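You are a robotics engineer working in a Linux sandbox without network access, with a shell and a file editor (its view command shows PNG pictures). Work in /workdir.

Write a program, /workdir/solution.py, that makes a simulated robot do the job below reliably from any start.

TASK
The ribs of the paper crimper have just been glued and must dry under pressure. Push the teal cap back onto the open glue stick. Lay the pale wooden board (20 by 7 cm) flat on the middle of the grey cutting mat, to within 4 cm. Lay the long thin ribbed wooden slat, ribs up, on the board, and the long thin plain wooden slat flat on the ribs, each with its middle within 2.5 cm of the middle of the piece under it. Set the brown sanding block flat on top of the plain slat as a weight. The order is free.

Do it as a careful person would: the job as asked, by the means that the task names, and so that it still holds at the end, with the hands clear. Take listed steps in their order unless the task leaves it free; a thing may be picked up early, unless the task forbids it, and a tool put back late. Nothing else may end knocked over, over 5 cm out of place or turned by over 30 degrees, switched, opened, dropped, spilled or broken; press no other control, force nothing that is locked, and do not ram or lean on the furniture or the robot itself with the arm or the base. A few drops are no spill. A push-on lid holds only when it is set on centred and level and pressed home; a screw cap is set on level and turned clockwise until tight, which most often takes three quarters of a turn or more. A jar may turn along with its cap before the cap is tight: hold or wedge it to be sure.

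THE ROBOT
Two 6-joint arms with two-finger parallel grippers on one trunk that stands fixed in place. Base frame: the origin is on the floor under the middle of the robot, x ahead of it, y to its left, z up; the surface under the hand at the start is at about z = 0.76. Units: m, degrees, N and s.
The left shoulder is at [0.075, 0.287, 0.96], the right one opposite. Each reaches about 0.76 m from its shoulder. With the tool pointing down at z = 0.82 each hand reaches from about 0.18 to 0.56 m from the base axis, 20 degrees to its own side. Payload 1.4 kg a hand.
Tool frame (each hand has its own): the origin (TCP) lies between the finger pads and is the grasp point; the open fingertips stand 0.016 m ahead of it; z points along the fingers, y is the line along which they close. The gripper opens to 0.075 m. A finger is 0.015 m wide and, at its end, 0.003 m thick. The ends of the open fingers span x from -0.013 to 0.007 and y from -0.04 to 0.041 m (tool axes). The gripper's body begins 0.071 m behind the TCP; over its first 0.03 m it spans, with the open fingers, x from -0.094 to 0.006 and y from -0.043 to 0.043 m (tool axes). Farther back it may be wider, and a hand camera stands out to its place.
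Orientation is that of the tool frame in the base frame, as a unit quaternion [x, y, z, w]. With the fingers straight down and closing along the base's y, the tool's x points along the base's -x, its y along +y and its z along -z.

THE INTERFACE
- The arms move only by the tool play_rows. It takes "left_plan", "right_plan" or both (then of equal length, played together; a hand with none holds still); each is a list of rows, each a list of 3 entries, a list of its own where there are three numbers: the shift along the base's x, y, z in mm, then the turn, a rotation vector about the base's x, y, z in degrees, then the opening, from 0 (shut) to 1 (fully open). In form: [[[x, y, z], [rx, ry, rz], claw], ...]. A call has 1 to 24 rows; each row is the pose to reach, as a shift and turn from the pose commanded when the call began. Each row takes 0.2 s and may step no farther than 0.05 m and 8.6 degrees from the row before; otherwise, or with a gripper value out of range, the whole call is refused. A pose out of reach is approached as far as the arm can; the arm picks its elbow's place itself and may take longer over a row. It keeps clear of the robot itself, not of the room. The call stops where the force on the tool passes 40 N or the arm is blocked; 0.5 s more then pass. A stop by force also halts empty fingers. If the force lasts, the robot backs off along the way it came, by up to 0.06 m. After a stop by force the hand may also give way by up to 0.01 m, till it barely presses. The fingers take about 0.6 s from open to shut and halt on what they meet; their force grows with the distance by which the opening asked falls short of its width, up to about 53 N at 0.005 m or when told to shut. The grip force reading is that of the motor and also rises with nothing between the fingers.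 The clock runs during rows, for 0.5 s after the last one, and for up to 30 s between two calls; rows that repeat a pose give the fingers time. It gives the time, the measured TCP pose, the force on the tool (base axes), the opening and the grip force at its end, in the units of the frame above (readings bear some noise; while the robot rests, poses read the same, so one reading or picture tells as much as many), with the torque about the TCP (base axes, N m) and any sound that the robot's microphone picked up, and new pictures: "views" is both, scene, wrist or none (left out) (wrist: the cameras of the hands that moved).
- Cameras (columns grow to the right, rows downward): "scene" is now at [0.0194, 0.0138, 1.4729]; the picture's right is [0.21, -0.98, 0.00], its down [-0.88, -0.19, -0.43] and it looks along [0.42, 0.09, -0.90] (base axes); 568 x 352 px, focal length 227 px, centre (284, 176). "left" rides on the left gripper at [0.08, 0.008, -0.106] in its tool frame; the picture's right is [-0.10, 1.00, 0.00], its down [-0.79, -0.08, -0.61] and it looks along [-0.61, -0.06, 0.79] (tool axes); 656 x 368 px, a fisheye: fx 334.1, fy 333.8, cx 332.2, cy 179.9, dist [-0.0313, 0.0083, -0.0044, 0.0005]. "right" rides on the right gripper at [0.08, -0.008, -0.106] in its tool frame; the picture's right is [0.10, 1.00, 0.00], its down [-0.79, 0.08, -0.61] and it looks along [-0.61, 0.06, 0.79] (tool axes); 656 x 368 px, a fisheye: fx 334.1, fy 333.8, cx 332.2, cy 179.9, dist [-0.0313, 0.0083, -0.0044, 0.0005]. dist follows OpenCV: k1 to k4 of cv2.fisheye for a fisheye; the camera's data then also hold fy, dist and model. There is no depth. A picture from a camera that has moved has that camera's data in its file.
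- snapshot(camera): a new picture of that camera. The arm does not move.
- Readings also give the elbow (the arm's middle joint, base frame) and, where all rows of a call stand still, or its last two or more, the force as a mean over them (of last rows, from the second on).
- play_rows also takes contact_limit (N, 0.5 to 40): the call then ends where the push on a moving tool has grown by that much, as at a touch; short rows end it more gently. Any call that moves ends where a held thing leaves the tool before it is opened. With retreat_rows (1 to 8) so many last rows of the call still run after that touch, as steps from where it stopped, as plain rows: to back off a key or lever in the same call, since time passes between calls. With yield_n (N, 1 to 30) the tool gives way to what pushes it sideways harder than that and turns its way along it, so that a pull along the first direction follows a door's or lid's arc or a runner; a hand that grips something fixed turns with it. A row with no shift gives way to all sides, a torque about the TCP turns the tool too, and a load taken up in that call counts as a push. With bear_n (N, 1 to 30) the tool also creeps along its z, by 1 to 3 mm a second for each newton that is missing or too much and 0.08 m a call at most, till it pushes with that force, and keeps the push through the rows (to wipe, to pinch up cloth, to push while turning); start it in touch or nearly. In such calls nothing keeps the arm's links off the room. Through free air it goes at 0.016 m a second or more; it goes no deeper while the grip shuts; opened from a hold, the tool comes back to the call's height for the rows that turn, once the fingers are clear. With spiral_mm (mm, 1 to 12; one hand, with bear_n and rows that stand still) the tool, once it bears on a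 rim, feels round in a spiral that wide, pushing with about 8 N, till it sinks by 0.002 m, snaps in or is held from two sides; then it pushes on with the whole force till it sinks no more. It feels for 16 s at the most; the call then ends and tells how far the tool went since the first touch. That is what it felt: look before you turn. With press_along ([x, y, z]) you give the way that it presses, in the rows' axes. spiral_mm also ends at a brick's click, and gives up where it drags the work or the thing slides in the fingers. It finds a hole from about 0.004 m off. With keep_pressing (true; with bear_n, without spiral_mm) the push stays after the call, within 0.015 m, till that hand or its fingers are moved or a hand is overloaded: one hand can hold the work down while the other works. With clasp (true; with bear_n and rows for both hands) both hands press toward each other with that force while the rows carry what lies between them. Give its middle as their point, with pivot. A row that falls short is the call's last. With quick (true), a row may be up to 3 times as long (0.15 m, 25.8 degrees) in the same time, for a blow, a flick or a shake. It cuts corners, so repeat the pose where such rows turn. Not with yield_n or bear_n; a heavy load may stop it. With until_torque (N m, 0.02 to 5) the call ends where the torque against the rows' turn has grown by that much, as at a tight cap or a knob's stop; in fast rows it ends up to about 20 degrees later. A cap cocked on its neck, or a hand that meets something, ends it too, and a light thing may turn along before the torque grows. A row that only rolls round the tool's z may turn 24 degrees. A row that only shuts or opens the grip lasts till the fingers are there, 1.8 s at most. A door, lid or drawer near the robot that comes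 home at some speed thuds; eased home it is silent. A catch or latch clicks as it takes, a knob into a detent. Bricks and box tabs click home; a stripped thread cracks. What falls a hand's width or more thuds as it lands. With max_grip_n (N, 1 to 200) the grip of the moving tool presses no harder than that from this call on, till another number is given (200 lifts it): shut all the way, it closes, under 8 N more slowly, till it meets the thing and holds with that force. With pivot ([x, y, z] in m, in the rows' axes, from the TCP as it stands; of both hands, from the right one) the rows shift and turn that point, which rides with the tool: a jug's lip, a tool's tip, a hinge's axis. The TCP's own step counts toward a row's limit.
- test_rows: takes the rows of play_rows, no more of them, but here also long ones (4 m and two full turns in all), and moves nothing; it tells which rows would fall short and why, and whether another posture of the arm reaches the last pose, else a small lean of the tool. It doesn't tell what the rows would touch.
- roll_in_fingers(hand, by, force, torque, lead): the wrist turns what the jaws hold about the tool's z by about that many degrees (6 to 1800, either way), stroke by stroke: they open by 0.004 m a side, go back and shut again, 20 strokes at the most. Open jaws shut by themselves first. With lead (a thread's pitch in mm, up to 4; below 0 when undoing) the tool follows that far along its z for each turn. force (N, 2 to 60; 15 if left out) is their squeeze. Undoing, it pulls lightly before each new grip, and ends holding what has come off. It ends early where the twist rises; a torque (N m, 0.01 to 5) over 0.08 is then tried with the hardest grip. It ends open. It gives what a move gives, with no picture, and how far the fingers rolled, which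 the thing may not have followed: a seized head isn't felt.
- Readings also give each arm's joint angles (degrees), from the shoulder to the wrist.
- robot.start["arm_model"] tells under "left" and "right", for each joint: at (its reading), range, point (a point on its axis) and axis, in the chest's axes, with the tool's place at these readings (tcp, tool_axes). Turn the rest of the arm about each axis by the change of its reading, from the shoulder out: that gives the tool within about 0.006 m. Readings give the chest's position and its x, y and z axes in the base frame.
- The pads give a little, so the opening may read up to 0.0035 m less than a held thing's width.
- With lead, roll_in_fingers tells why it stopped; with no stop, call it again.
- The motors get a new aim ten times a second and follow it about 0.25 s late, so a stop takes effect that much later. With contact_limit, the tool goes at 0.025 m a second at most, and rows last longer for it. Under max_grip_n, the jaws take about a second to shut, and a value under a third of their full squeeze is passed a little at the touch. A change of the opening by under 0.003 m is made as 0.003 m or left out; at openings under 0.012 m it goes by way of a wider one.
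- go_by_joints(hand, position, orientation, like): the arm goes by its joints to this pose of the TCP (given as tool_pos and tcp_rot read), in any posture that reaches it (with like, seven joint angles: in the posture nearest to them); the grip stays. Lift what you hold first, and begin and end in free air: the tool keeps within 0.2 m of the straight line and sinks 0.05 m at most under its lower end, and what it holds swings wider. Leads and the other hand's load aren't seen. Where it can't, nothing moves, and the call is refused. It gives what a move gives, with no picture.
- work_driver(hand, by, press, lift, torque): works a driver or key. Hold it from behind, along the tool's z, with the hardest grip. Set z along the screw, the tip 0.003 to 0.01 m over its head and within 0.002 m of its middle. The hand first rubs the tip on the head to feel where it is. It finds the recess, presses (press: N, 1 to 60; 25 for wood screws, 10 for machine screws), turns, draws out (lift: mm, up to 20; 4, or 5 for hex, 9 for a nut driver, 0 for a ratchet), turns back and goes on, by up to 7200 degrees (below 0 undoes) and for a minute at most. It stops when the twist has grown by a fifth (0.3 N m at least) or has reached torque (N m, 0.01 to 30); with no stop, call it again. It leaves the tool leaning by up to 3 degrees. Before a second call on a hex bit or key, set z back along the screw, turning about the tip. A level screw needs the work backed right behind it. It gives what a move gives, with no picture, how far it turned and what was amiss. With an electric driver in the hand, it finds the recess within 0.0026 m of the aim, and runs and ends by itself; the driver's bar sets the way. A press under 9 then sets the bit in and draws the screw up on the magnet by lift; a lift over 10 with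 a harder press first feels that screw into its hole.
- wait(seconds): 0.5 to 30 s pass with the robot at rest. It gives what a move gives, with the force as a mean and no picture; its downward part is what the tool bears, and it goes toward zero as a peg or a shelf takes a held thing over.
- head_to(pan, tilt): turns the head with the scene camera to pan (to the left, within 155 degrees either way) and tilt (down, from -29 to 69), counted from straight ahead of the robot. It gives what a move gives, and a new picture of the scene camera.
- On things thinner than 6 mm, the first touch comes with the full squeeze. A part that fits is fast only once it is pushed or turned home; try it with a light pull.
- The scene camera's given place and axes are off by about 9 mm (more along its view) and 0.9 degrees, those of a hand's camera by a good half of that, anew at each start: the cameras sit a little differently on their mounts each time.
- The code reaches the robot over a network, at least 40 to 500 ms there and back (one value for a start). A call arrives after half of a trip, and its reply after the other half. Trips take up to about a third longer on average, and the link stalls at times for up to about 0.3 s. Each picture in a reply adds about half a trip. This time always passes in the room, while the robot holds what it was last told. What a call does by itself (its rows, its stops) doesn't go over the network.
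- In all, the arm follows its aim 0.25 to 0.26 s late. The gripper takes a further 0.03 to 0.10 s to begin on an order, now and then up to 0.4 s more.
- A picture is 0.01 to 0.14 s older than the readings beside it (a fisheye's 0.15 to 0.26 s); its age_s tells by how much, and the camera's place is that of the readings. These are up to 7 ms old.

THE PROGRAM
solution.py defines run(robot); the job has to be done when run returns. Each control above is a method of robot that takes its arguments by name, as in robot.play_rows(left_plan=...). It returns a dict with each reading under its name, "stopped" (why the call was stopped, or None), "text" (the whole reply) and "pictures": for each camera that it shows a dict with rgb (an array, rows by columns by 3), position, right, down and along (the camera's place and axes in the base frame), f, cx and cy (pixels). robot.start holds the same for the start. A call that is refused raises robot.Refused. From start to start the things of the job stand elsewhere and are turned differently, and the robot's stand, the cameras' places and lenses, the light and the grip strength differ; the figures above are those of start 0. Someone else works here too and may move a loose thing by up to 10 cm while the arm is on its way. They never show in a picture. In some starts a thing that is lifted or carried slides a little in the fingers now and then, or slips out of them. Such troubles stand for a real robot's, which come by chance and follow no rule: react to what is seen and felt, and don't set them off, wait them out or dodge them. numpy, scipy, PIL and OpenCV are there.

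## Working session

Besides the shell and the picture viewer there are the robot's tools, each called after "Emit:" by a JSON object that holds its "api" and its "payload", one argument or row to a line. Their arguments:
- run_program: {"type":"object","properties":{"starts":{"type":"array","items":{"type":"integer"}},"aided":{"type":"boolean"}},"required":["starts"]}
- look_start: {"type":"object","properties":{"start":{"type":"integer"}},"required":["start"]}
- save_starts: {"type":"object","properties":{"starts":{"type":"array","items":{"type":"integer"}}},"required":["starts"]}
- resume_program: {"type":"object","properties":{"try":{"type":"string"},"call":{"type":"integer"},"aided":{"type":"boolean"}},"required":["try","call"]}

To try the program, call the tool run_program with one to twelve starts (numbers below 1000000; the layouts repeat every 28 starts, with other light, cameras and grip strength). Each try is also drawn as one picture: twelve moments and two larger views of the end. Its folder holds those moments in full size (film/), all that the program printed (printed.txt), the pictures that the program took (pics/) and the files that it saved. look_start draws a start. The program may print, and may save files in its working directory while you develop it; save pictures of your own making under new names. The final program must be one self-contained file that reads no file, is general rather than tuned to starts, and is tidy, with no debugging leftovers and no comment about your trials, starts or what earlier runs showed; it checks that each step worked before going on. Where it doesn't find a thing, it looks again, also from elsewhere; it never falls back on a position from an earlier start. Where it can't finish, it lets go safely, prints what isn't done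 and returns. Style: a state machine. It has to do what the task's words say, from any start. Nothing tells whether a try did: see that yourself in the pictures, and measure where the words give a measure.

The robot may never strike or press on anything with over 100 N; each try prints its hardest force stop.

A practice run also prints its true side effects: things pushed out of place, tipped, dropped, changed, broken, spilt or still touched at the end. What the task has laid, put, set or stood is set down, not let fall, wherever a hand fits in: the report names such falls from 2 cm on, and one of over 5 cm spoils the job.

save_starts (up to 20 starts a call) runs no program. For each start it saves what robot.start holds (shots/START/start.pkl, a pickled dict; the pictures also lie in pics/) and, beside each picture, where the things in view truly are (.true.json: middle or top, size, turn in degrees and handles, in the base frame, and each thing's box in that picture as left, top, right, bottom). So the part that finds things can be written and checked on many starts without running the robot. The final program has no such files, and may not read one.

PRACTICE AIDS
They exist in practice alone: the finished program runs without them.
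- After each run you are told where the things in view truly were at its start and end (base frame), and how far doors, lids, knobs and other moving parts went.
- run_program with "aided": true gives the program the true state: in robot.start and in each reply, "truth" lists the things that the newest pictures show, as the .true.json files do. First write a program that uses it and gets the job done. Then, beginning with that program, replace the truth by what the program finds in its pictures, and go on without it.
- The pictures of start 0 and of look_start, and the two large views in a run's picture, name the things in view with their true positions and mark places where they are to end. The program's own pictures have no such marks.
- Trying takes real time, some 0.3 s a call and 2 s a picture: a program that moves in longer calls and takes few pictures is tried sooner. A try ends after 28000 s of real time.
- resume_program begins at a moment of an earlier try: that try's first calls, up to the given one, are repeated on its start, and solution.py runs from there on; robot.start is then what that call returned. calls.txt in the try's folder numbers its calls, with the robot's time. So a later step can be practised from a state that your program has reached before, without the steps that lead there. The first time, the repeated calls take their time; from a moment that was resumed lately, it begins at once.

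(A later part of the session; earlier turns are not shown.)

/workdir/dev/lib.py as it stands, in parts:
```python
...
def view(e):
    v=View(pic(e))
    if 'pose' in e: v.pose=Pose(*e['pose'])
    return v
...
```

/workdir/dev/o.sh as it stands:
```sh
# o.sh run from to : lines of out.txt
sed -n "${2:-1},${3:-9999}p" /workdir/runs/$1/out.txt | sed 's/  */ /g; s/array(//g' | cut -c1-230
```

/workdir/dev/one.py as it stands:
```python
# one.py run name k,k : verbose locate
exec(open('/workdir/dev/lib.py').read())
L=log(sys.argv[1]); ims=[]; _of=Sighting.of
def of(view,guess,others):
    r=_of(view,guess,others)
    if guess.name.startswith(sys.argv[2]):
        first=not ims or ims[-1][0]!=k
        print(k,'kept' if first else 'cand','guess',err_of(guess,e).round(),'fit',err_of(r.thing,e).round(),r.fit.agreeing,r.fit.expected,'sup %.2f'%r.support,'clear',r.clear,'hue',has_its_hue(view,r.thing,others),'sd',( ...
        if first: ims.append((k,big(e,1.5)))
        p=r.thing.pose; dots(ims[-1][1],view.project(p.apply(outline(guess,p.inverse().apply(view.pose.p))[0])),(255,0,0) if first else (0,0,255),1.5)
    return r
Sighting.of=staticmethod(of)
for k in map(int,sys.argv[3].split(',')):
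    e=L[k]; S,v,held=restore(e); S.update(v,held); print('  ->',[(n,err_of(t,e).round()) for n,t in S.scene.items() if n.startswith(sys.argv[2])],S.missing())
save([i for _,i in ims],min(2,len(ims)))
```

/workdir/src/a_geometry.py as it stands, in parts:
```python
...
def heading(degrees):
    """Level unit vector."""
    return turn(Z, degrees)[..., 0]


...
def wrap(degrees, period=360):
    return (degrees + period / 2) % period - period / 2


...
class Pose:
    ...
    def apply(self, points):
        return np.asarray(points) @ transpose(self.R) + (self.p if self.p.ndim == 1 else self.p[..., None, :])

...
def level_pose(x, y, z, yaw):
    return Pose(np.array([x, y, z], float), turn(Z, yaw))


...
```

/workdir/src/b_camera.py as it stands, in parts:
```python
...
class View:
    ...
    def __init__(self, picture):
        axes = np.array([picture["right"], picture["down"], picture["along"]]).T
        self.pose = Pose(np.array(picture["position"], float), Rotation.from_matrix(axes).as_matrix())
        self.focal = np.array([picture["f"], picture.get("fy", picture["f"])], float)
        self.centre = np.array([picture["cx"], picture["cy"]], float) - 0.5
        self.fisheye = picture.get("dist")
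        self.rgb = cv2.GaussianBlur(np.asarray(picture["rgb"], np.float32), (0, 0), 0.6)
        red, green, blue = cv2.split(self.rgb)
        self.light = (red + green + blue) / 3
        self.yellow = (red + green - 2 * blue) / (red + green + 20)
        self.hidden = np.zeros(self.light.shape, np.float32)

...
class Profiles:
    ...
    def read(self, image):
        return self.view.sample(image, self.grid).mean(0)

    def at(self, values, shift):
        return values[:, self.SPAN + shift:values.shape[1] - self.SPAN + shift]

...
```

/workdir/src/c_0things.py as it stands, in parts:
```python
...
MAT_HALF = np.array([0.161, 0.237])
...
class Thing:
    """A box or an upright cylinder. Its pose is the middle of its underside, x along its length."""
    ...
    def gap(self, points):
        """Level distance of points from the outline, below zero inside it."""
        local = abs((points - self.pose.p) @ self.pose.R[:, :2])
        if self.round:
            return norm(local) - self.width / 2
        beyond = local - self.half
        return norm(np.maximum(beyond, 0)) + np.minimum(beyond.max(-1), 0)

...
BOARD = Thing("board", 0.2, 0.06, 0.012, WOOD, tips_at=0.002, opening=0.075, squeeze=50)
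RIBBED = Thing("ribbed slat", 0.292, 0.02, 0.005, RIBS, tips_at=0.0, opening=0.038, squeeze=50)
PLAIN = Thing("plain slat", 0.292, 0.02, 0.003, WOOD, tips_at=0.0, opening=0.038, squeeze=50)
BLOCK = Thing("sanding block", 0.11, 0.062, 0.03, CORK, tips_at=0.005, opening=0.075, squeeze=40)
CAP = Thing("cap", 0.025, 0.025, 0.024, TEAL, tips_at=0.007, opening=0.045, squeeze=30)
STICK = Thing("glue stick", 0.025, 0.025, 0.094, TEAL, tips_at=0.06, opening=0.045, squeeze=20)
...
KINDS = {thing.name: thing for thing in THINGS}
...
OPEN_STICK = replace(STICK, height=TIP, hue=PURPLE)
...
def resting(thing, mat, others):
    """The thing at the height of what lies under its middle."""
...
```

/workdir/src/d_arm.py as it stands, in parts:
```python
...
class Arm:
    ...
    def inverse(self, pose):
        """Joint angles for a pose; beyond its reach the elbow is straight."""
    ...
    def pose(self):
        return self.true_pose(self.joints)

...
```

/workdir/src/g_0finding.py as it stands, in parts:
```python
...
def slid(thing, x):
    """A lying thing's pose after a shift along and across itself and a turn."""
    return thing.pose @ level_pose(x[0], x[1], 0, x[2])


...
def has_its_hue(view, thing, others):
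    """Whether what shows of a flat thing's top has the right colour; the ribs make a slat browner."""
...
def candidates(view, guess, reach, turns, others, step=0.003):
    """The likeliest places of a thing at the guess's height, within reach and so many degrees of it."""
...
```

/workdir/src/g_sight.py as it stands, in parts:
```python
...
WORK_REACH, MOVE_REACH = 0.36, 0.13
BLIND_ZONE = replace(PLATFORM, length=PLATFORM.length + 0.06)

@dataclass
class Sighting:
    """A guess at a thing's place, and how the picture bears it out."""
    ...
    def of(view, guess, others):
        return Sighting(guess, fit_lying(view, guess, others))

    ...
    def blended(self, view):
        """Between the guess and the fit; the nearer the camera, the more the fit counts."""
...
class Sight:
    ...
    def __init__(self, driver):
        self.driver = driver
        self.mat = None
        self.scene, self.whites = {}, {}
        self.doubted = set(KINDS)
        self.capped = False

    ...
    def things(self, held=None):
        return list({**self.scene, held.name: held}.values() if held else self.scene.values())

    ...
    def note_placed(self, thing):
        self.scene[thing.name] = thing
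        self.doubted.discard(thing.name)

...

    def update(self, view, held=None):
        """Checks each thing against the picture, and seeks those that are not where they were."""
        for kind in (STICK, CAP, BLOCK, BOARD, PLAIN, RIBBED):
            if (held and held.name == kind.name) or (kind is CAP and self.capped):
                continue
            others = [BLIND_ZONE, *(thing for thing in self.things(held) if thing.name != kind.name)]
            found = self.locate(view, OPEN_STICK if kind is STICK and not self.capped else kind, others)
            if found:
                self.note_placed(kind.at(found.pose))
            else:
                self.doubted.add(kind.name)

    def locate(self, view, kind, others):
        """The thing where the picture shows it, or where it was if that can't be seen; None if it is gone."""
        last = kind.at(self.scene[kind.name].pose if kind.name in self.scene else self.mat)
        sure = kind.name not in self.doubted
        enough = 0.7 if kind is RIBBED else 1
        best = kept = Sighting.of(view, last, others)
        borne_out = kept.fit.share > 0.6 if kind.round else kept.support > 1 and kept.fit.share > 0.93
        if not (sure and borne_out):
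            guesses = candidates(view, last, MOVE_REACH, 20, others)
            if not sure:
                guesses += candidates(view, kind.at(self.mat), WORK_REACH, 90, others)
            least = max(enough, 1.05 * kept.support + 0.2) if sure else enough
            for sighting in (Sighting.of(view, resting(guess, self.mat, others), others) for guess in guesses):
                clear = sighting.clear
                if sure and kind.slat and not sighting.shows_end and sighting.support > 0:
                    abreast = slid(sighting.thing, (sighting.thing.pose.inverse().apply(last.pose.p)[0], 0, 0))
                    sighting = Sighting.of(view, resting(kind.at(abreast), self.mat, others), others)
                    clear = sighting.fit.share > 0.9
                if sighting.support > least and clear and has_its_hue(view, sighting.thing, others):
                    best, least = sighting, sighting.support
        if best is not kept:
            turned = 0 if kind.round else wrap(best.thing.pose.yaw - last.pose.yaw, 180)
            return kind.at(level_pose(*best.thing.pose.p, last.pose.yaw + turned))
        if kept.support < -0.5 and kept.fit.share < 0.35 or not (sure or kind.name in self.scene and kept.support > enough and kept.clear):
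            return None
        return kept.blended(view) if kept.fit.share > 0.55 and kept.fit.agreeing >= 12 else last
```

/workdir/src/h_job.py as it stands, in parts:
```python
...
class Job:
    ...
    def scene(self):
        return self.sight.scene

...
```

```bash
cd /workdir; cat /tmp/upd.txt; sh dev/o.sh 021_start55 36 75; for s in 69; do grep -n '^==\|^!!\|HEARD\|disturbed\|placed' runs/021_start$s/out.txt | sed 's/  */ /g; s/array(//g' | cut -c1-220; done; grep -c disturbed runs/021*/out.txt
```

```text
018_start29 44 12l plain  SPOILT [ 1. -8. -1. -1.  0.]; 13l plain  fixed
018_start30 40 
018_start32 44 
018_start33 40 
018_start34 43 
018_start35 44 0s ribbed SPOILT [23.  4.  0.  0.  0.]; 3r ribbed fixed; 18r ribbed fixed
018_start36 69 25l sandin fixed
018_start37 42 1s ribbed SPOILT [20.  5.  0. -0.  0.]; 19r ribbed fixed
018_start38 20 19r ribbed doubted(right)
018_start39 58 13l glue s fixed; 16l glue s fixed; 19l glue s fixed; 22l glue s fixed; 25l glue s fixed; 28l glue s fixed; 35r glue s fixed
018_start40 47 
018_start41 309 38l glue s doubted(right); 38l ribbed fixed; 47r ribbed fixed; 48l ribbed fixed; 51l ribbed fixed; 56r ribbed fixed
020_start34 49 
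020_start38 48 
020_start39 49 
020_start41 110 58l ribbed doubted(right); 63l plain  fixed; 98l ribbed doubted(right); 99l ribbed fixed; 100l ribbed fixed; 109s ribbed fixed
020_start42 54 
020_start43 51 14r board fixed
020_start44 56 
020_start45 51 
020_start46 67 29r board fixed
020_start47 64 11r ribbed SPOILT [ 0.  4.  0. -3.  0.]; 35r board fixed; 35r ribbed fixed
020_start48 48 
020_start49 58 
 look 23 r grasp 138/139 j0.6 *ribbed[0.9 0.3 1.7 0.2 0. ] plain [ 237. -270. -1. -89. 0.] op18.2 
 look 24 r carry 159/159 j0.9 *ribbed[-0.5 0.2 0.2 -0.2 1. ] plain [ 237. -270. -1. -89. 0.] op18.2 
 look 25 r carry 153/153 j1.7 *ribbed[-1.6 -0.1 0.6 0.6 1. ] plain [ 237. -270. -1. -89. 0.] op18.2 
 look 26 r carry 179/180 j0.8 *ribbed[-2.2 -1.1 1. 0.2 0. ] plain [ 237. -270. -1. -89. 0.] op18.2 
 look 27 r carry 267/267 j0.2 *ribbed[-2.1 -0.4 1. 0.4 0. ] plain [ 237. -270. -1. -89. 0.] op18.2 
 look 28 r set_d 254/254 j1.0 *ribbed[-1.9 -0.8 0.7 0.2 0. ] plain [ 237. -270. -1. -89. 0.] op18.2 
 touch [ 2.4 1.8 -0.3] aim depth -8.2 F [-0.9 -0.2 3.9]
 look 29 r relea 254/254 j0.5 ~ribbed6 *ribbed[ 0.4 -0.6 0.5 0.2 0. ] plain [ 237. -270. -1. -89. 0.] 
 look 30 r relea 251/261 j1.6 *ribbed[ 0.5 -0.5 0.5 0.2 0. ] plain [ 237. -271. -1. -89. 0.] 
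 placed (target-true) [-5.3 -1.9 0.5 0.3 0. ]
== plain slat left tilt 25 lean 0 off -35 cost 0.6 [0.648 0.161 0.76 ] -44 -> [ 0.491 -0.035 0.779] 20 15s t=339 call 145
 look 31 l appro 286/286 j9.5 *plain [ 236.6 -270.7 -0.5 -88.8 0. ] ['plain slat']
 disturbed [('plain slat', 0)]
 look 32 s surve *plain [ 236.6 -270.7 -0.5 -88.8 0. ] ['plain slat']
 look 33 s surve *plain [ 236.6 -270.7 -0.5 -88.8 0. ] 
== plain slat left tilt 25 lean 0 off -35 cost 0.6 [0.648 0.161 0.76 ] -44 -> [ 0.49 -0.034 0.779] 20 11s t=382 call 155
 look 34 l appro 248/248 j2.3 *plain [ 236.6 -270.7 -0.5 -88.8 0. ] 
 look 35 l appro 170/171 j3.4 *plain [ 236.6 -270.7 -0.5 -88.8 0. ] ['plain slat']
 disturbed [('plain slat', 0)]
 look 36 s surve *plain [ 236.6 -270.7 -0.5 -88.8 0. ] 
== plain slat left tilt 25 lean 0 off -35 cost 0.6 [0.648 0.161 0.76 ] -44 -> [ 0.49 -0.034 0.779] 20 18s t=422 call 166
 look 37 l appro 299/299 j1.6 *plain [ 236.6 -270.7 -0.5 -88.8 0. ] ['plain slat']
 disturbed [('plain slat', 0)]
 look 38 s surve *plain [ 236.6 -270.7 -0.5 -88.8 0. ] 
== plain slat left tilt 25 lean 0 off -35 cost 0.6 [0.648 0.161 0.76 ] -44 -> [ 0.49 -0.034 0.779] 20 9s t=457 call 174
 look 39 l appro 298/299 j1.0 *plain [ 236.6 -270.7 -0.5 -88.8 0. ] ['plain slat']
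 disturbed [('plain slat', 0)]
 look 40 s surve *plain [ 236.6 -270.7 -0.5 -88.8 0. ] 
== plain slat left tilt 25 lean 0 off -35 cost 0.6 [0.648 0.161 0.76 ] -44 -> [ 0.49 -0.034 0.779] 20 11s t=489 call 181
 look 41 l appro 291/291 j1.0 *plain [ 236.6 -270.7 -0.5 -88.8 0. ] ['plain slat']
 disturbed [('plain slat', 0)]
 look 42 s surve *plain [ 236.6 -270.7 -0.5 -88.8 0. ] 
== plain slat left tilt 25 lean 0 off -35 cost 0.6 [0.648 0.161 0.76 ] -44 -> [ 0.49 -0.033 0.779] 20 11s t=522 call 188
 look 43 l appro 301/301 j0.8 *plain [ 236.6 -270.7 -0.5 -88.8 0. ] ['plain slat']
 disturbed [('plain slat', 0)]
 look 44 s surve *plain [ 236.6 -270.7 -0.5 -88.8 0. ] 
== plain slat left tilt 25 lean 0 off -35 cost 0.6 [0.648 0.161 0.76 ] -44 -> [ 0.49 -0.033 0.779] 20 16s t=555 call 195
 look 45 l appro 300/301 j0.4 *plain [ 236.6 -270.7 -0.5 -88.8 0. ] ['plain slat']
 disturbed [('plain slat', 0)]
 look 46 s surve *plain [ 236.6 -270.7 -0.5 -88.8 0. ] 
4:== cap right tilt 14 lean 0 off -1 cost 0.1 [ 0.272 -0.019 0.762] -45 -> [0.359 0.073 0.832] -75 20s t=49 call 12
15: HEARD/STOP press_cap snap None 144.5 [[-0.3, 0.3, -0.9]), [-0.1, -1.2, 10.2])] [0.075, 0.0248]
19: placed (target-true) [0.2 1. 0. 0. 0. ]
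20:== sanding block left tilt 14 lean 0 off -3 cost 0.9 [0.478 0.092 0.762] -38 -> [0.485 0.181 0.762] -59 120s t=159 call 63
30: placed (target-true) [-1.9 -2. 0. 0. 0. ]
31:== board right tilt 14 lean 0 off -3 cost 0.0 [ 0.401 -0.137 0.762] -14 -> [0.457 0.023 0.762] 30 6s t=261 call 98
34: HEARD/STOP grasp None stopped in row 4 (right hand): the held thing left the tool; the commanded pose is now the measured one 295.7 [[ 0.9, 0.3, -1.2]), [ 0. , 0.7, -0.1])] [0.075, 0.0]
35:!! grasp Trouble('the right arm was stopped: stopped in row 4 (right hand): the held thing left the tool; the commanded pose is now the measured one') call 111
37:== board right tilt 14 lean 0 off -3 cost 0.1 [ 0.398 -0.139 0.762] -14 -> [0.457 0.023 0.762] 30 49s t=310 call 117
41: HEARD/STOP carry None stopped in row 9 (right hand): the held thing left the tool; the commanded pose is now the measured one 355.5 [[ 0.3, 0. , -0.3]), [0.6, 1. , 0.5])] [0.075, 0.0]
42:!! carry Trouble('the right arm was stopped: stopped in row 9 (right hand): the held thing left the tool; the commanded pose is now the measured one') call 132
44:== board right tilt 14 lean 0 off -3 cost 0.0 [ 0.407 -0.082 0.762] -4 -> [0.457 0.023 0.762] 30 33s t=370 call 138
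54: placed (target-true) [ 0.9 -0.5 0. -0.6 0. ]
55:== ribbed slat right tilt 35 lean 0 off -66 cost 1.8 [ 0.714 -0.139 0.76 ] 45 -> [0.455 0.022 0.774] 30 11s t=442 call 172
67: placed (target-true) [-1.6 -2. 0.5 -0.5 0. ]
68:== plain slat left tilt 20 lean 0 off -19 cost 0.2 [0.255 0.106 0.76 ] -134 -> [0.455 0.024 0.779] 30 12s t=516 call 208
83: placed (target-true) [ 4.5 -1.3 0.5 -0.3 0. ]
84:== sanding block left tilt 14 lean 0 off -3 cost 0.0 [0.482 0.181 0.762] -59 -> [0.458 0.025 0.782] 30 1s t=635 call 262
94: placed (target-true) [ 1.5 -3.5 0. -0.4 0. ]
runs/021_start41/out.txt:1
runs/021_start50/out.txt:0
runs/021_start51/out.txt:1
runs/021_start52/out.txt:0
runs/021_start53/out.txt:0
runs/021_start54/out.txt:0
runs/021_start55/out.txt:29
runs/021_start61/out.txt:2
runs/021_start65/out.txt:0
runs/021_start69/out.txt:0
```

```bash
cd /workdir && sh dev/o.sh 021_start55 1 8; python3 dev/one.py 021_start55 "plain slat" 0,1,2,3,31,32,33,34
```

```text
 look 0 s surve ['plain slat']
 look 1 s surve plain [ 238. -271. -1. -88. 0.] 
 look 2 r searc 278/278 j15.5 plain [ 237. -270. -1. -89. 0.] 
 look 3 l searc 275/275 j12.5 plain [ 237. -270. -1. -89. 0.] 
== cap right tilt 20 lean 0 off -1 cost 0.2 [ 0.304 -0.063 0.762] -45 -> [0.356 0. 0.832] -75 32s t=53 call 12
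 look 4 r appro 306/307 j4.2 *cap[0.7 0.2 0. 0. 0. ] plain [ 237. -270. -1. -89. 0.] 
 look 5 r appro 282/283 j2.4 *cap[0.6 0.1 0. 0. 0. ] plain [ 237. -270. -1. -89. 0.] 
 look 6 r grasp 256/256 j0.6 *cap[ 0.3 -0.1 0.3 0. 0. ] plain [ 237. -270. -1. -89. 0.] op24.7 
0 kept guess [  -7. -288.    1.  -90.    0.] fit [  -7. -288.    1.  -90.    0.] 2 59 sup -1.93 clear False hue True sd [1000.     5.8]
0 cand guess [38. -0. -1.  0.  0.] fit [38. -0. -1.  0.  0.] 59 74 sup 1.54 clear False hue True sd [1000.     2.6]
0 cand guess [  47. -603.   -1.    0.    0.] fit [  47. -603.   -1.   -0.    0.] 82 82 sup 2.88 clear True hue False sd [2.3 1.1]
0 cand guess [ 242. -321.   -1.   89.    0.] fit [ 240. -315.   -1.   90.    0.] 46 82 sup 0.35 clear False hue True sd [4.6 1.4]
0 cand guess [-304. -423.   -1.  -85.    0.] fit [-300. -423.   -1.  -85.    0.] 34 82 sup -0.49 clear False hue True sd [1000.     5.3]
  -> [] ['plain slat']
1 kept guess [  -7. -288.    1.  -90.    0.] fit [  -7. -289.    1.  -90.    0.] 3 59 sup -1.86 clear False hue True sd [1000.     6.7]
1 cand guess [38. -0. -1.  0.  0.] fit [38. -0. -1.  0.  0.] 58 75 sup 1.44 clear False hue True sd [1000.     2.6]
1 cand guess [  47. -603.    4.    0.    0.] fit [  45. -599.    4.   -0.    0.] 81 82 sup 2.81 clear True hue False sd [2.5 1.1]
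1 cand guess [ 239. -273.   -1.  -88.    0.] fit [ 238. -271.   -1.  -88.    0.] 63 82 sup 1.54 clear True hue True sd [2.9 1.4]
1 cand guess [ 50. -18.  -1. -10.   0.] fit [ 50. -18.  -1.  -9.   0.] 24 78 sup -1.05 clear False hue True sd [1000.     9.4]
  -> [('plain slat', array([ 238., -271.,   -1.,  -88.,    0.]))] []
2 kept guess [ 238. -271.   -1.  -88.    0.] fit [ 236. -265.   -1.  -90.    0.] 18 30 sup 0.21 clear False hue True sd [1.5 1. ]
  -> [('plain slat', array([ 237., -270.,   -1.,  -89.,    0.]))] []
3 kept guess [ 237. -270.   -1.  -89.    0.] fit [ 240. -275.   -1.  -90.    0.] 15 43 sup -0.46 clear False hue True sd [1.6 1.1]
  -> [('plain slat', array([ 237., -270.,   -1.,  -89.,    0.]))] []
31 kept guess [ 237. -271.   -1.  -89.    0.] fit [ 241. -271.   -1.  -89.    0.] 20 68 sup -0.98 clear False hue True sd [998.8   9.7]
31 cand guess [ 256. -336.   -1.  -81.    0.] fit [ 256. -321.   -1.  -82.    0.] 6 82 sup -2.45 clear False hue True sd [1.5 0.8]
  -> [('plain slat', array([ 237., -271.,   -1.,  -89.,    0.]))] ['plain slat']
32 kept guess [ 237. -271.   -1.  -89.    0.] fit [ 238. -270.   -1.  -89.    0.] 57 82 sup 1.12 clear False hue True sd [3.  1.3]
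32 cand guess [ 243. -280.   -1.  -89.    0.] fit [ 239. -272.   -1.  -89.    0.] 43 82 sup 0.14 clear False hue True sd [3.9 1.3]
32 cand guess [32. -0. -1.  3.  0.] fit [32. -0. -1.  1.  0.] 59 73 sup 1.58 clear False hue True sd [999.2  39.6]
32 cand guess [ 239. -321.   -1.   89.    0.] fit [ 239. -309.   -1.  -90.    0.] 56 82 sup 1.05 clear False hue True sd [4.  1.3]
32 cand guess [-112. -459.   -1.   -1.    0.] fit [-109. -458.   -1.   -0.    0.] 42 82 sup 0.07 clear False hue True sd [3.6 1.3]
32 cand guess [-304. -426.   -1.  -85.    0.] fit [-300. -426.   -1.  -85.    0.] 36 82 sup -0.35 clear False hue True sd [1000.    8.]
  -> [('plain slat', array([ 237., -271.,   -1.,  -89.,    0.]))] ['plain slat']
33 kept guess [ 237. -271.   -1.  -89.    0.] fit [ 238. -270.   -1.  -89.    0.] 60 82 sup 1.33 clear True hue True sd [2.9 1.3]
33 cand guess [ 244. -316.   -1.  -89.    0.] fit [ 240. -316.   -1.  -89.    0.] 41 82 sup 0.00 clear False hue True sd [3.6 1.3]
33 cand guess [20. -0. -1.  3.  0.] fit [ 4. -0. -1.  0.  0.] 66 66 sup 2.31 clear False hue True sd [4.1 0.6]
33 cand guess [ 242. -315.   -1.  -88.    0.] fit [ 239. -316.   -1.  -89.    0.] 50 82 sup 0.63 clear False hue True sd [3.1 1.4]
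33 cand guess [-100. -459.   -1.    0.    0.] fit [ -98. -458.   -1.    1.    0.] 46 82 sup 0.35 clear False hue True sd [3.2 1.3]
33 cand guess [-307. -441.   -1.  -85.    0.] fit [-303. -441.   -1.  -85.    0.] 35 82 sup -0.42 clear False hue True sd [1000.    5.]
  -> [('plain slat', array([ 237., -271.,   -1.,  -89.,    0.]))] []
34 kept guess [ 237. -271.   -1.  -89.    0.] fit [ 240. -273.   -1.  -90.    0.] 32 70 sup -0.21 clear False hue True sd [13.5  0.3]
  -> [('plain slat', array([ 237., -271.,   -1.,  -89.,    0.]))] []
```

View /tmp/m.png

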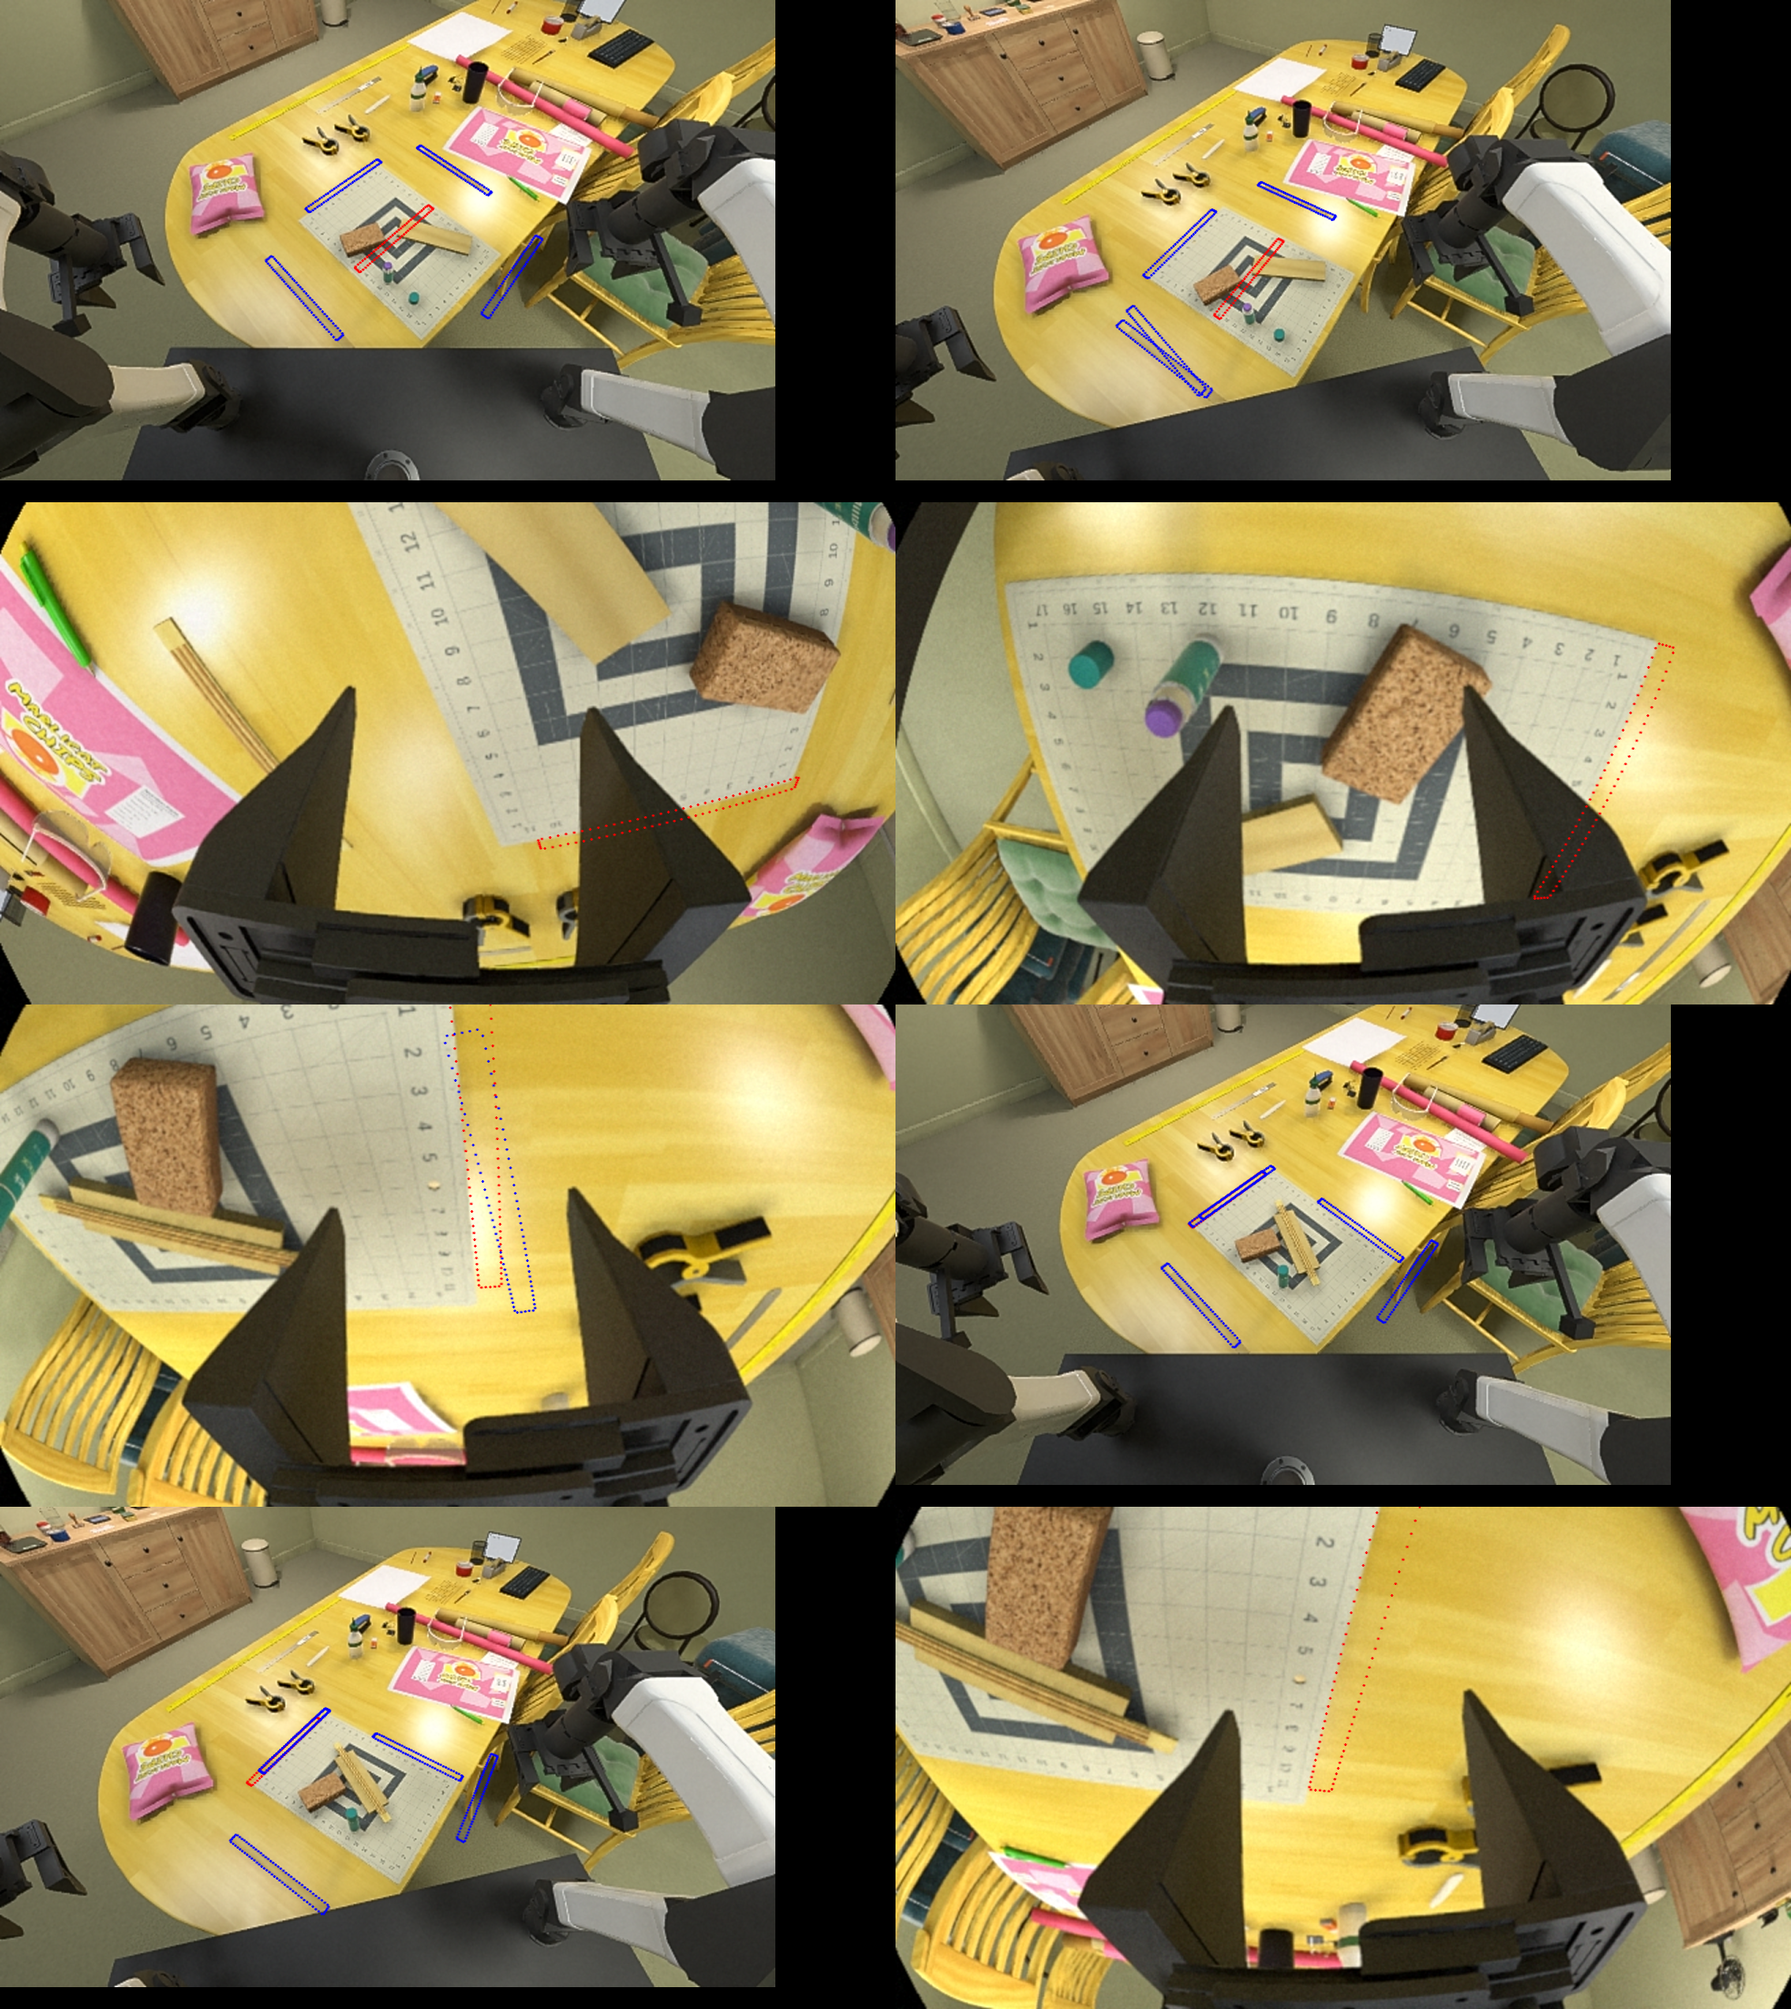

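```bash
cd /workdir && python3 - <<'E'
def sub(p,a,b):
    s=open(p).read(); assert s.count(a)==1,(p,a,s.count(a)); open(p,'w').write(s.replace(a,b))
p='src/g_sight.py'
s=open(p).read()
i=s.index('    def update(self, view, held=None):')
s=s[:i]+'''    def update(self, view, held=None):
        """Checks each thing against the picture, and seeks those that are not where they were."""
        for kind in (STICK, CAP, BLOCK, BOARD, PLAIN, RIBBED):
            if (held and held.name == kind.name) or (kind is CAP and self.capped):
                continue
            others = [BLIND_ZONE, *(thing for thing in self.things(held) if thing.name != kind.name)]
            if kind.slat and not view.close:
                others += mat_border(self.mat)
            found = self.locate(view, OPEN_STICK if kind is STICK and not self.capped else kind, others)
            if found:
                self.note_placed(kind.at(found.pose))
            elif kind.name not in self.doubted:
                self.doubted.add(kind.name)
                self.ruled_out += [self.scene[kind.name]] * view.close

    def locate(self, view, kind, others):
        """The thing where the picture shows it, or where it was if that can't be seen; None if it is gone."""
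        last = kind.at(self.scene[kind.name].pose if kind.name in self.scene else self.mat)
        sure = kind.name not in self.doubted
        enough = 0.7 if kind is RIBBED else 1
        best = kept = Sighting.of(view, last, others)
        borne_out = kept.fit.share > 0.6 if kind.round else kept.support > 1 and kept.fit.share > 0.93
        if not (sure and borne_out):
            guesses = candidates(view, last, MOVE_REACH, 20, others)
            if not sure:
                guesses += candidates(view, kind.at(self.mat), WORK_REACH, 90, others)
            least = max(enough, 1.05 * kept.support + 0.2) if sure else enough
            for guess in guesses:
                for sighting in self.clear_sightings(view, guess, last if sure else None, others):
                    if sighting.support > least and self.credible(view, sighting.thing, others):
                        best, least = sighting, sighting.support
        if best is not kept:
            turned = 0 if kind.round else wrap(best.thing.pose.yaw - last.pose.yaw, 180)
            return kind.at(level_pose(*best.thing.pose.p, last.pose.yaw + turned))
        if kept.support < -0.5 and kept.fit.share < 0.35:
            return None
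        if not (sure or kind.name in self.scene and kept.support > enough and kept.clear and self.credible(view, last, others)):
            return None
        return kept.blended(view) if kept.fit.share > 0.55 and kept.fit.agreeing >= 12 else last

    def clear_sightings(self, view, guess, last, others):
        """Where no end of a slat shows, it is sought along its length, or left abreast of its last place."""
        def sighted(thing, along=0.0):
            return Sighting.of(view, resting(thing.at(slid(thing, (along, 0, 0))), self.mat, others), others)

        found = [sighted(guess)]
        thing = found[0].thing
        if thing.slat and found[0].support > 0 and not found[0].shows_end:
            if last is not None:
                abreast = sighted(thing, thing.pose.inverse().apply(last.pose.p)[0])
                return [abreast] if abreast.fit.share > 0.9 else []
            found = [sighted(thing, along) for along in np.arange(-0.06, 0.061, 0.02)]
        return [sighting for sighting in found if sighting.clear]

    def credible(self, view, thing, others):
        """The head's view does not count where a closer one has found nothing."""
        mirage = any(gone.name == thing.name and gone.gap(thing.pose.p) < 0.005 for gone in self.ruled_out)
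        return has_its_hue(view, thing, others) and (view.close or not mirage)


'''
open(p,'w').write(s)
sub(p,"        self.doubted = set(KINDS)\n","        self.doubted, self.ruled_out = set(KINDS), []\n")
sub(p,'''@dataclass
class Sighting:''','''def mat_border(mat):
    """Strips along the mat's edges, where from afar its colour and the table's blend into that of wood."""
    return [Thing("border", 2 * MAT_HALF[1 - k % 2], 0.008, 0.003, pose=mat @ level_pose(*MAT_HALF[k % 2] * heading(90 * k), 90 * k + 90))
            for k in range(4)]


@dataclass
class Sighting:''')
sub('src/b_camera.py','''        self.fisheye = picture.get("dist")
''','''        self.fisheye = picture.get("dist")
        self.close = self.fisheye is not None
''')
E
python3 dev/one.py 021_start55 "plain slat" 0,1,32,33 | cut -c1-150; grep -B3 disturbed runs/021_start{41,51,61}/out.txt | sed 's/  */ /g' | cut -c1-200
```

```text
0 kept guess [  -7. -288.    1.  -90.    0.] fit [  -7. -288.    1.  -90.    0.] 2 59 sup -1.93 clear False hue True sd [1000.     5.8]
0 cand guess [38. -0. -1.  0.  0.] fit [38. -0. -1.  0.  0.] 59 74 sup 1.54 clear False hue True sd [1000.     2.6]
0 cand guess [98.  0. -1.  0.  0.] fit [98.  0. -1.  0.  0.] 47 82 sup 0.42 clear False hue True sd [1000.     1.8]
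0 cand guess [78.  0. -1.  0.  0.] fit [78.  0. -1.  0.  0.] 52 82 sup 0.77 clear False hue True sd [1000.     1.2]
0 cand guess [58. -0. -1.  0.  0.] fit [58. -0. -1.  0.  0.] 57 82 sup 1.12 clear False hue True sd [1000.     0.8]
0 cand guess [38. -0. -1.  0.  0.] fit [38. -0. -1.  0.  0.] 59 74 sup 1.54 clear False hue True sd [1000.     0.7]
0 cand guess [18. -0. -1.  0.  0.] fit [ 3. -0. -1.  0.  0.] 65 66 sup 2.24 clear True hue True sd [3.8 0.6]
0 cand guess [-2. -0. -1.  0.  0.] fit [-0. -0. -1.  0.  0.] 65 65 sup 2.28 clear True hue True sd [2.8 0.7]
0 cand guess [-22.  -0.  -1.   0.   0.] fit [-18.  -0.  -1.   0.   0.] 59 64 sup 1.89 clear False hue True sd [16.7  0.7]
0 cand guess [  47. -603.   -1.    0.    0.] fit [  47. -603.   -1.   -0.    0.] 82 82 sup 2.88 clear True hue False sd [2.3 1.1]
0 cand guess [ 242. -321.   -1.   89.    0.] fit [ 234. -322.   -1.   89.    0.] 62 76 sup 1.68 clear False hue True sd [1000.     9.7]
0 cand guess [ 235. -262.    1.   89.    0.] fit [ 236. -269.    1.  -89.    0.] 55 82 sup 0.98 clear False hue True sd [3.5 1.4]
0 cand guess [ 235. -282.    1.   89.    0.] fit [ 236. -273.    1.  -90.    0.] 53 82 sup 0.84 clear False hue True sd [4.2 1.4]
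0 cand guess [ 234. -302.    1.   89.    0.] fit [ 237. -302.    1.   90.    0.] 57 82 sup 1.12 clear False hue True sd [5.1 1.4]
0 cand guess [ 234. -322.    1.   89.    0.] fit [ 236. -313.    1.   89.    0.] 62 82 sup 1.47 clear True hue True sd [3.7 1.4]
runs/021_start41/out.txt-== ribbed slat right tilt 35 lean 0 off -66 cost 1.8 [ 0.699 -0.163 0.76 ] 44 -> [0.445 0.004 0.774] 30 8s t=330 call 135
runs/021_start41/out.txt- look 28 r appro 296/296 j1.5 *ribbed[-0.3 1.3 0.5 -0.1 0. ] 
runs/021_start41/out.txt- look 29 r appro 188/189 j1.0 *ribbed[-19.4 -81.1 0.5 2.9 0. ] ['ribbed slat']
runs/021_start41/out.txt: disturbed [('ribbed slat', 1)]
--
runs/021_start51/out.txt-== board right tilt 14 lean 0 off -3 cost 0.1 [ 0.529 -0.13 0.762] -130 -> [ 0.461 -0.035 0.762] 170 71s t=177 call 69
runs/021_start51/out.txt- look 17 r appro 466/466 j1.4 *board[-0.4 -0.1 0. -0.4 0. ] 
runs/021_start51/out.txt- look 18 r appro 384/386 j0.6 ~board51 *board[ 0.6 -0.9 0. -0.5 0. ] 
runs/021_start51/out.txt: disturbed [('board', 52)]
--
runs/021_start61/out.txt-== ribbed slat right tilt 25 lean 0 off -49 cost 1.0 [ 0.627 -0.211 0.76 ] 45 -> [ 0.466 -0.036 0.774] -30 7s t=225 call 98
runs/021_start61/out.txt- look 22 r appro 379/380 j1.8 *ribbed[0.4 0.4 0.5 0.2 0. ] 
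runs/021_start61/out.txt- look 23 r appro 248/248 j0.9 ~ribbed75 *ribbed[-23.3 -0.3 0.5 0. 0. ] 
runs/021_start61/out.txt: disturbed [('ribbed slat', 76)]
runs/021_start61/out.txt-== ribbed slat right tilt 35 lean 0 off -95 cost 3.9 [ 0.697 -0.185 0.76 ] 44 -> [ 0.467 -0.037 0.774] -30 19s t=248 call 107
runs/021_start61/out.txt- look 24 r appro 348/348 j0.4 *ribbed[-23.2 -0.4 0.5 -0.1 0. ] 
runs/021_start61/out.txt- look 25 r appro 206/207 j1.2 ~ribbed23 *ribbed[-0.2 -0.4 0.5 -0.1 0. ] 
runs/021_start61/out.txt: disturbed [('ribbed slat', 23)]Traceback (most recent call last):
  File "/workdir/dev/one.py", line 14, in <module>
    e=L[k]; S,v,held=restore(e); S.update(v,held); print('  ->',[(n,err_of(t,e).round()) for n,t in S.scene.items() if n.startswith(sys.argv[2])],S.missing())
                                 ~~~~~~~~^^^^^^^^
  File "<string>", line 1580, in update
  File "<string>", line 1600, in locate
  File "<string>", line 1623, in clear_sightings
  File "<string>", line 1615, in sighted
  File "<string>", line 458, in resting
KeyError: 'border'
```

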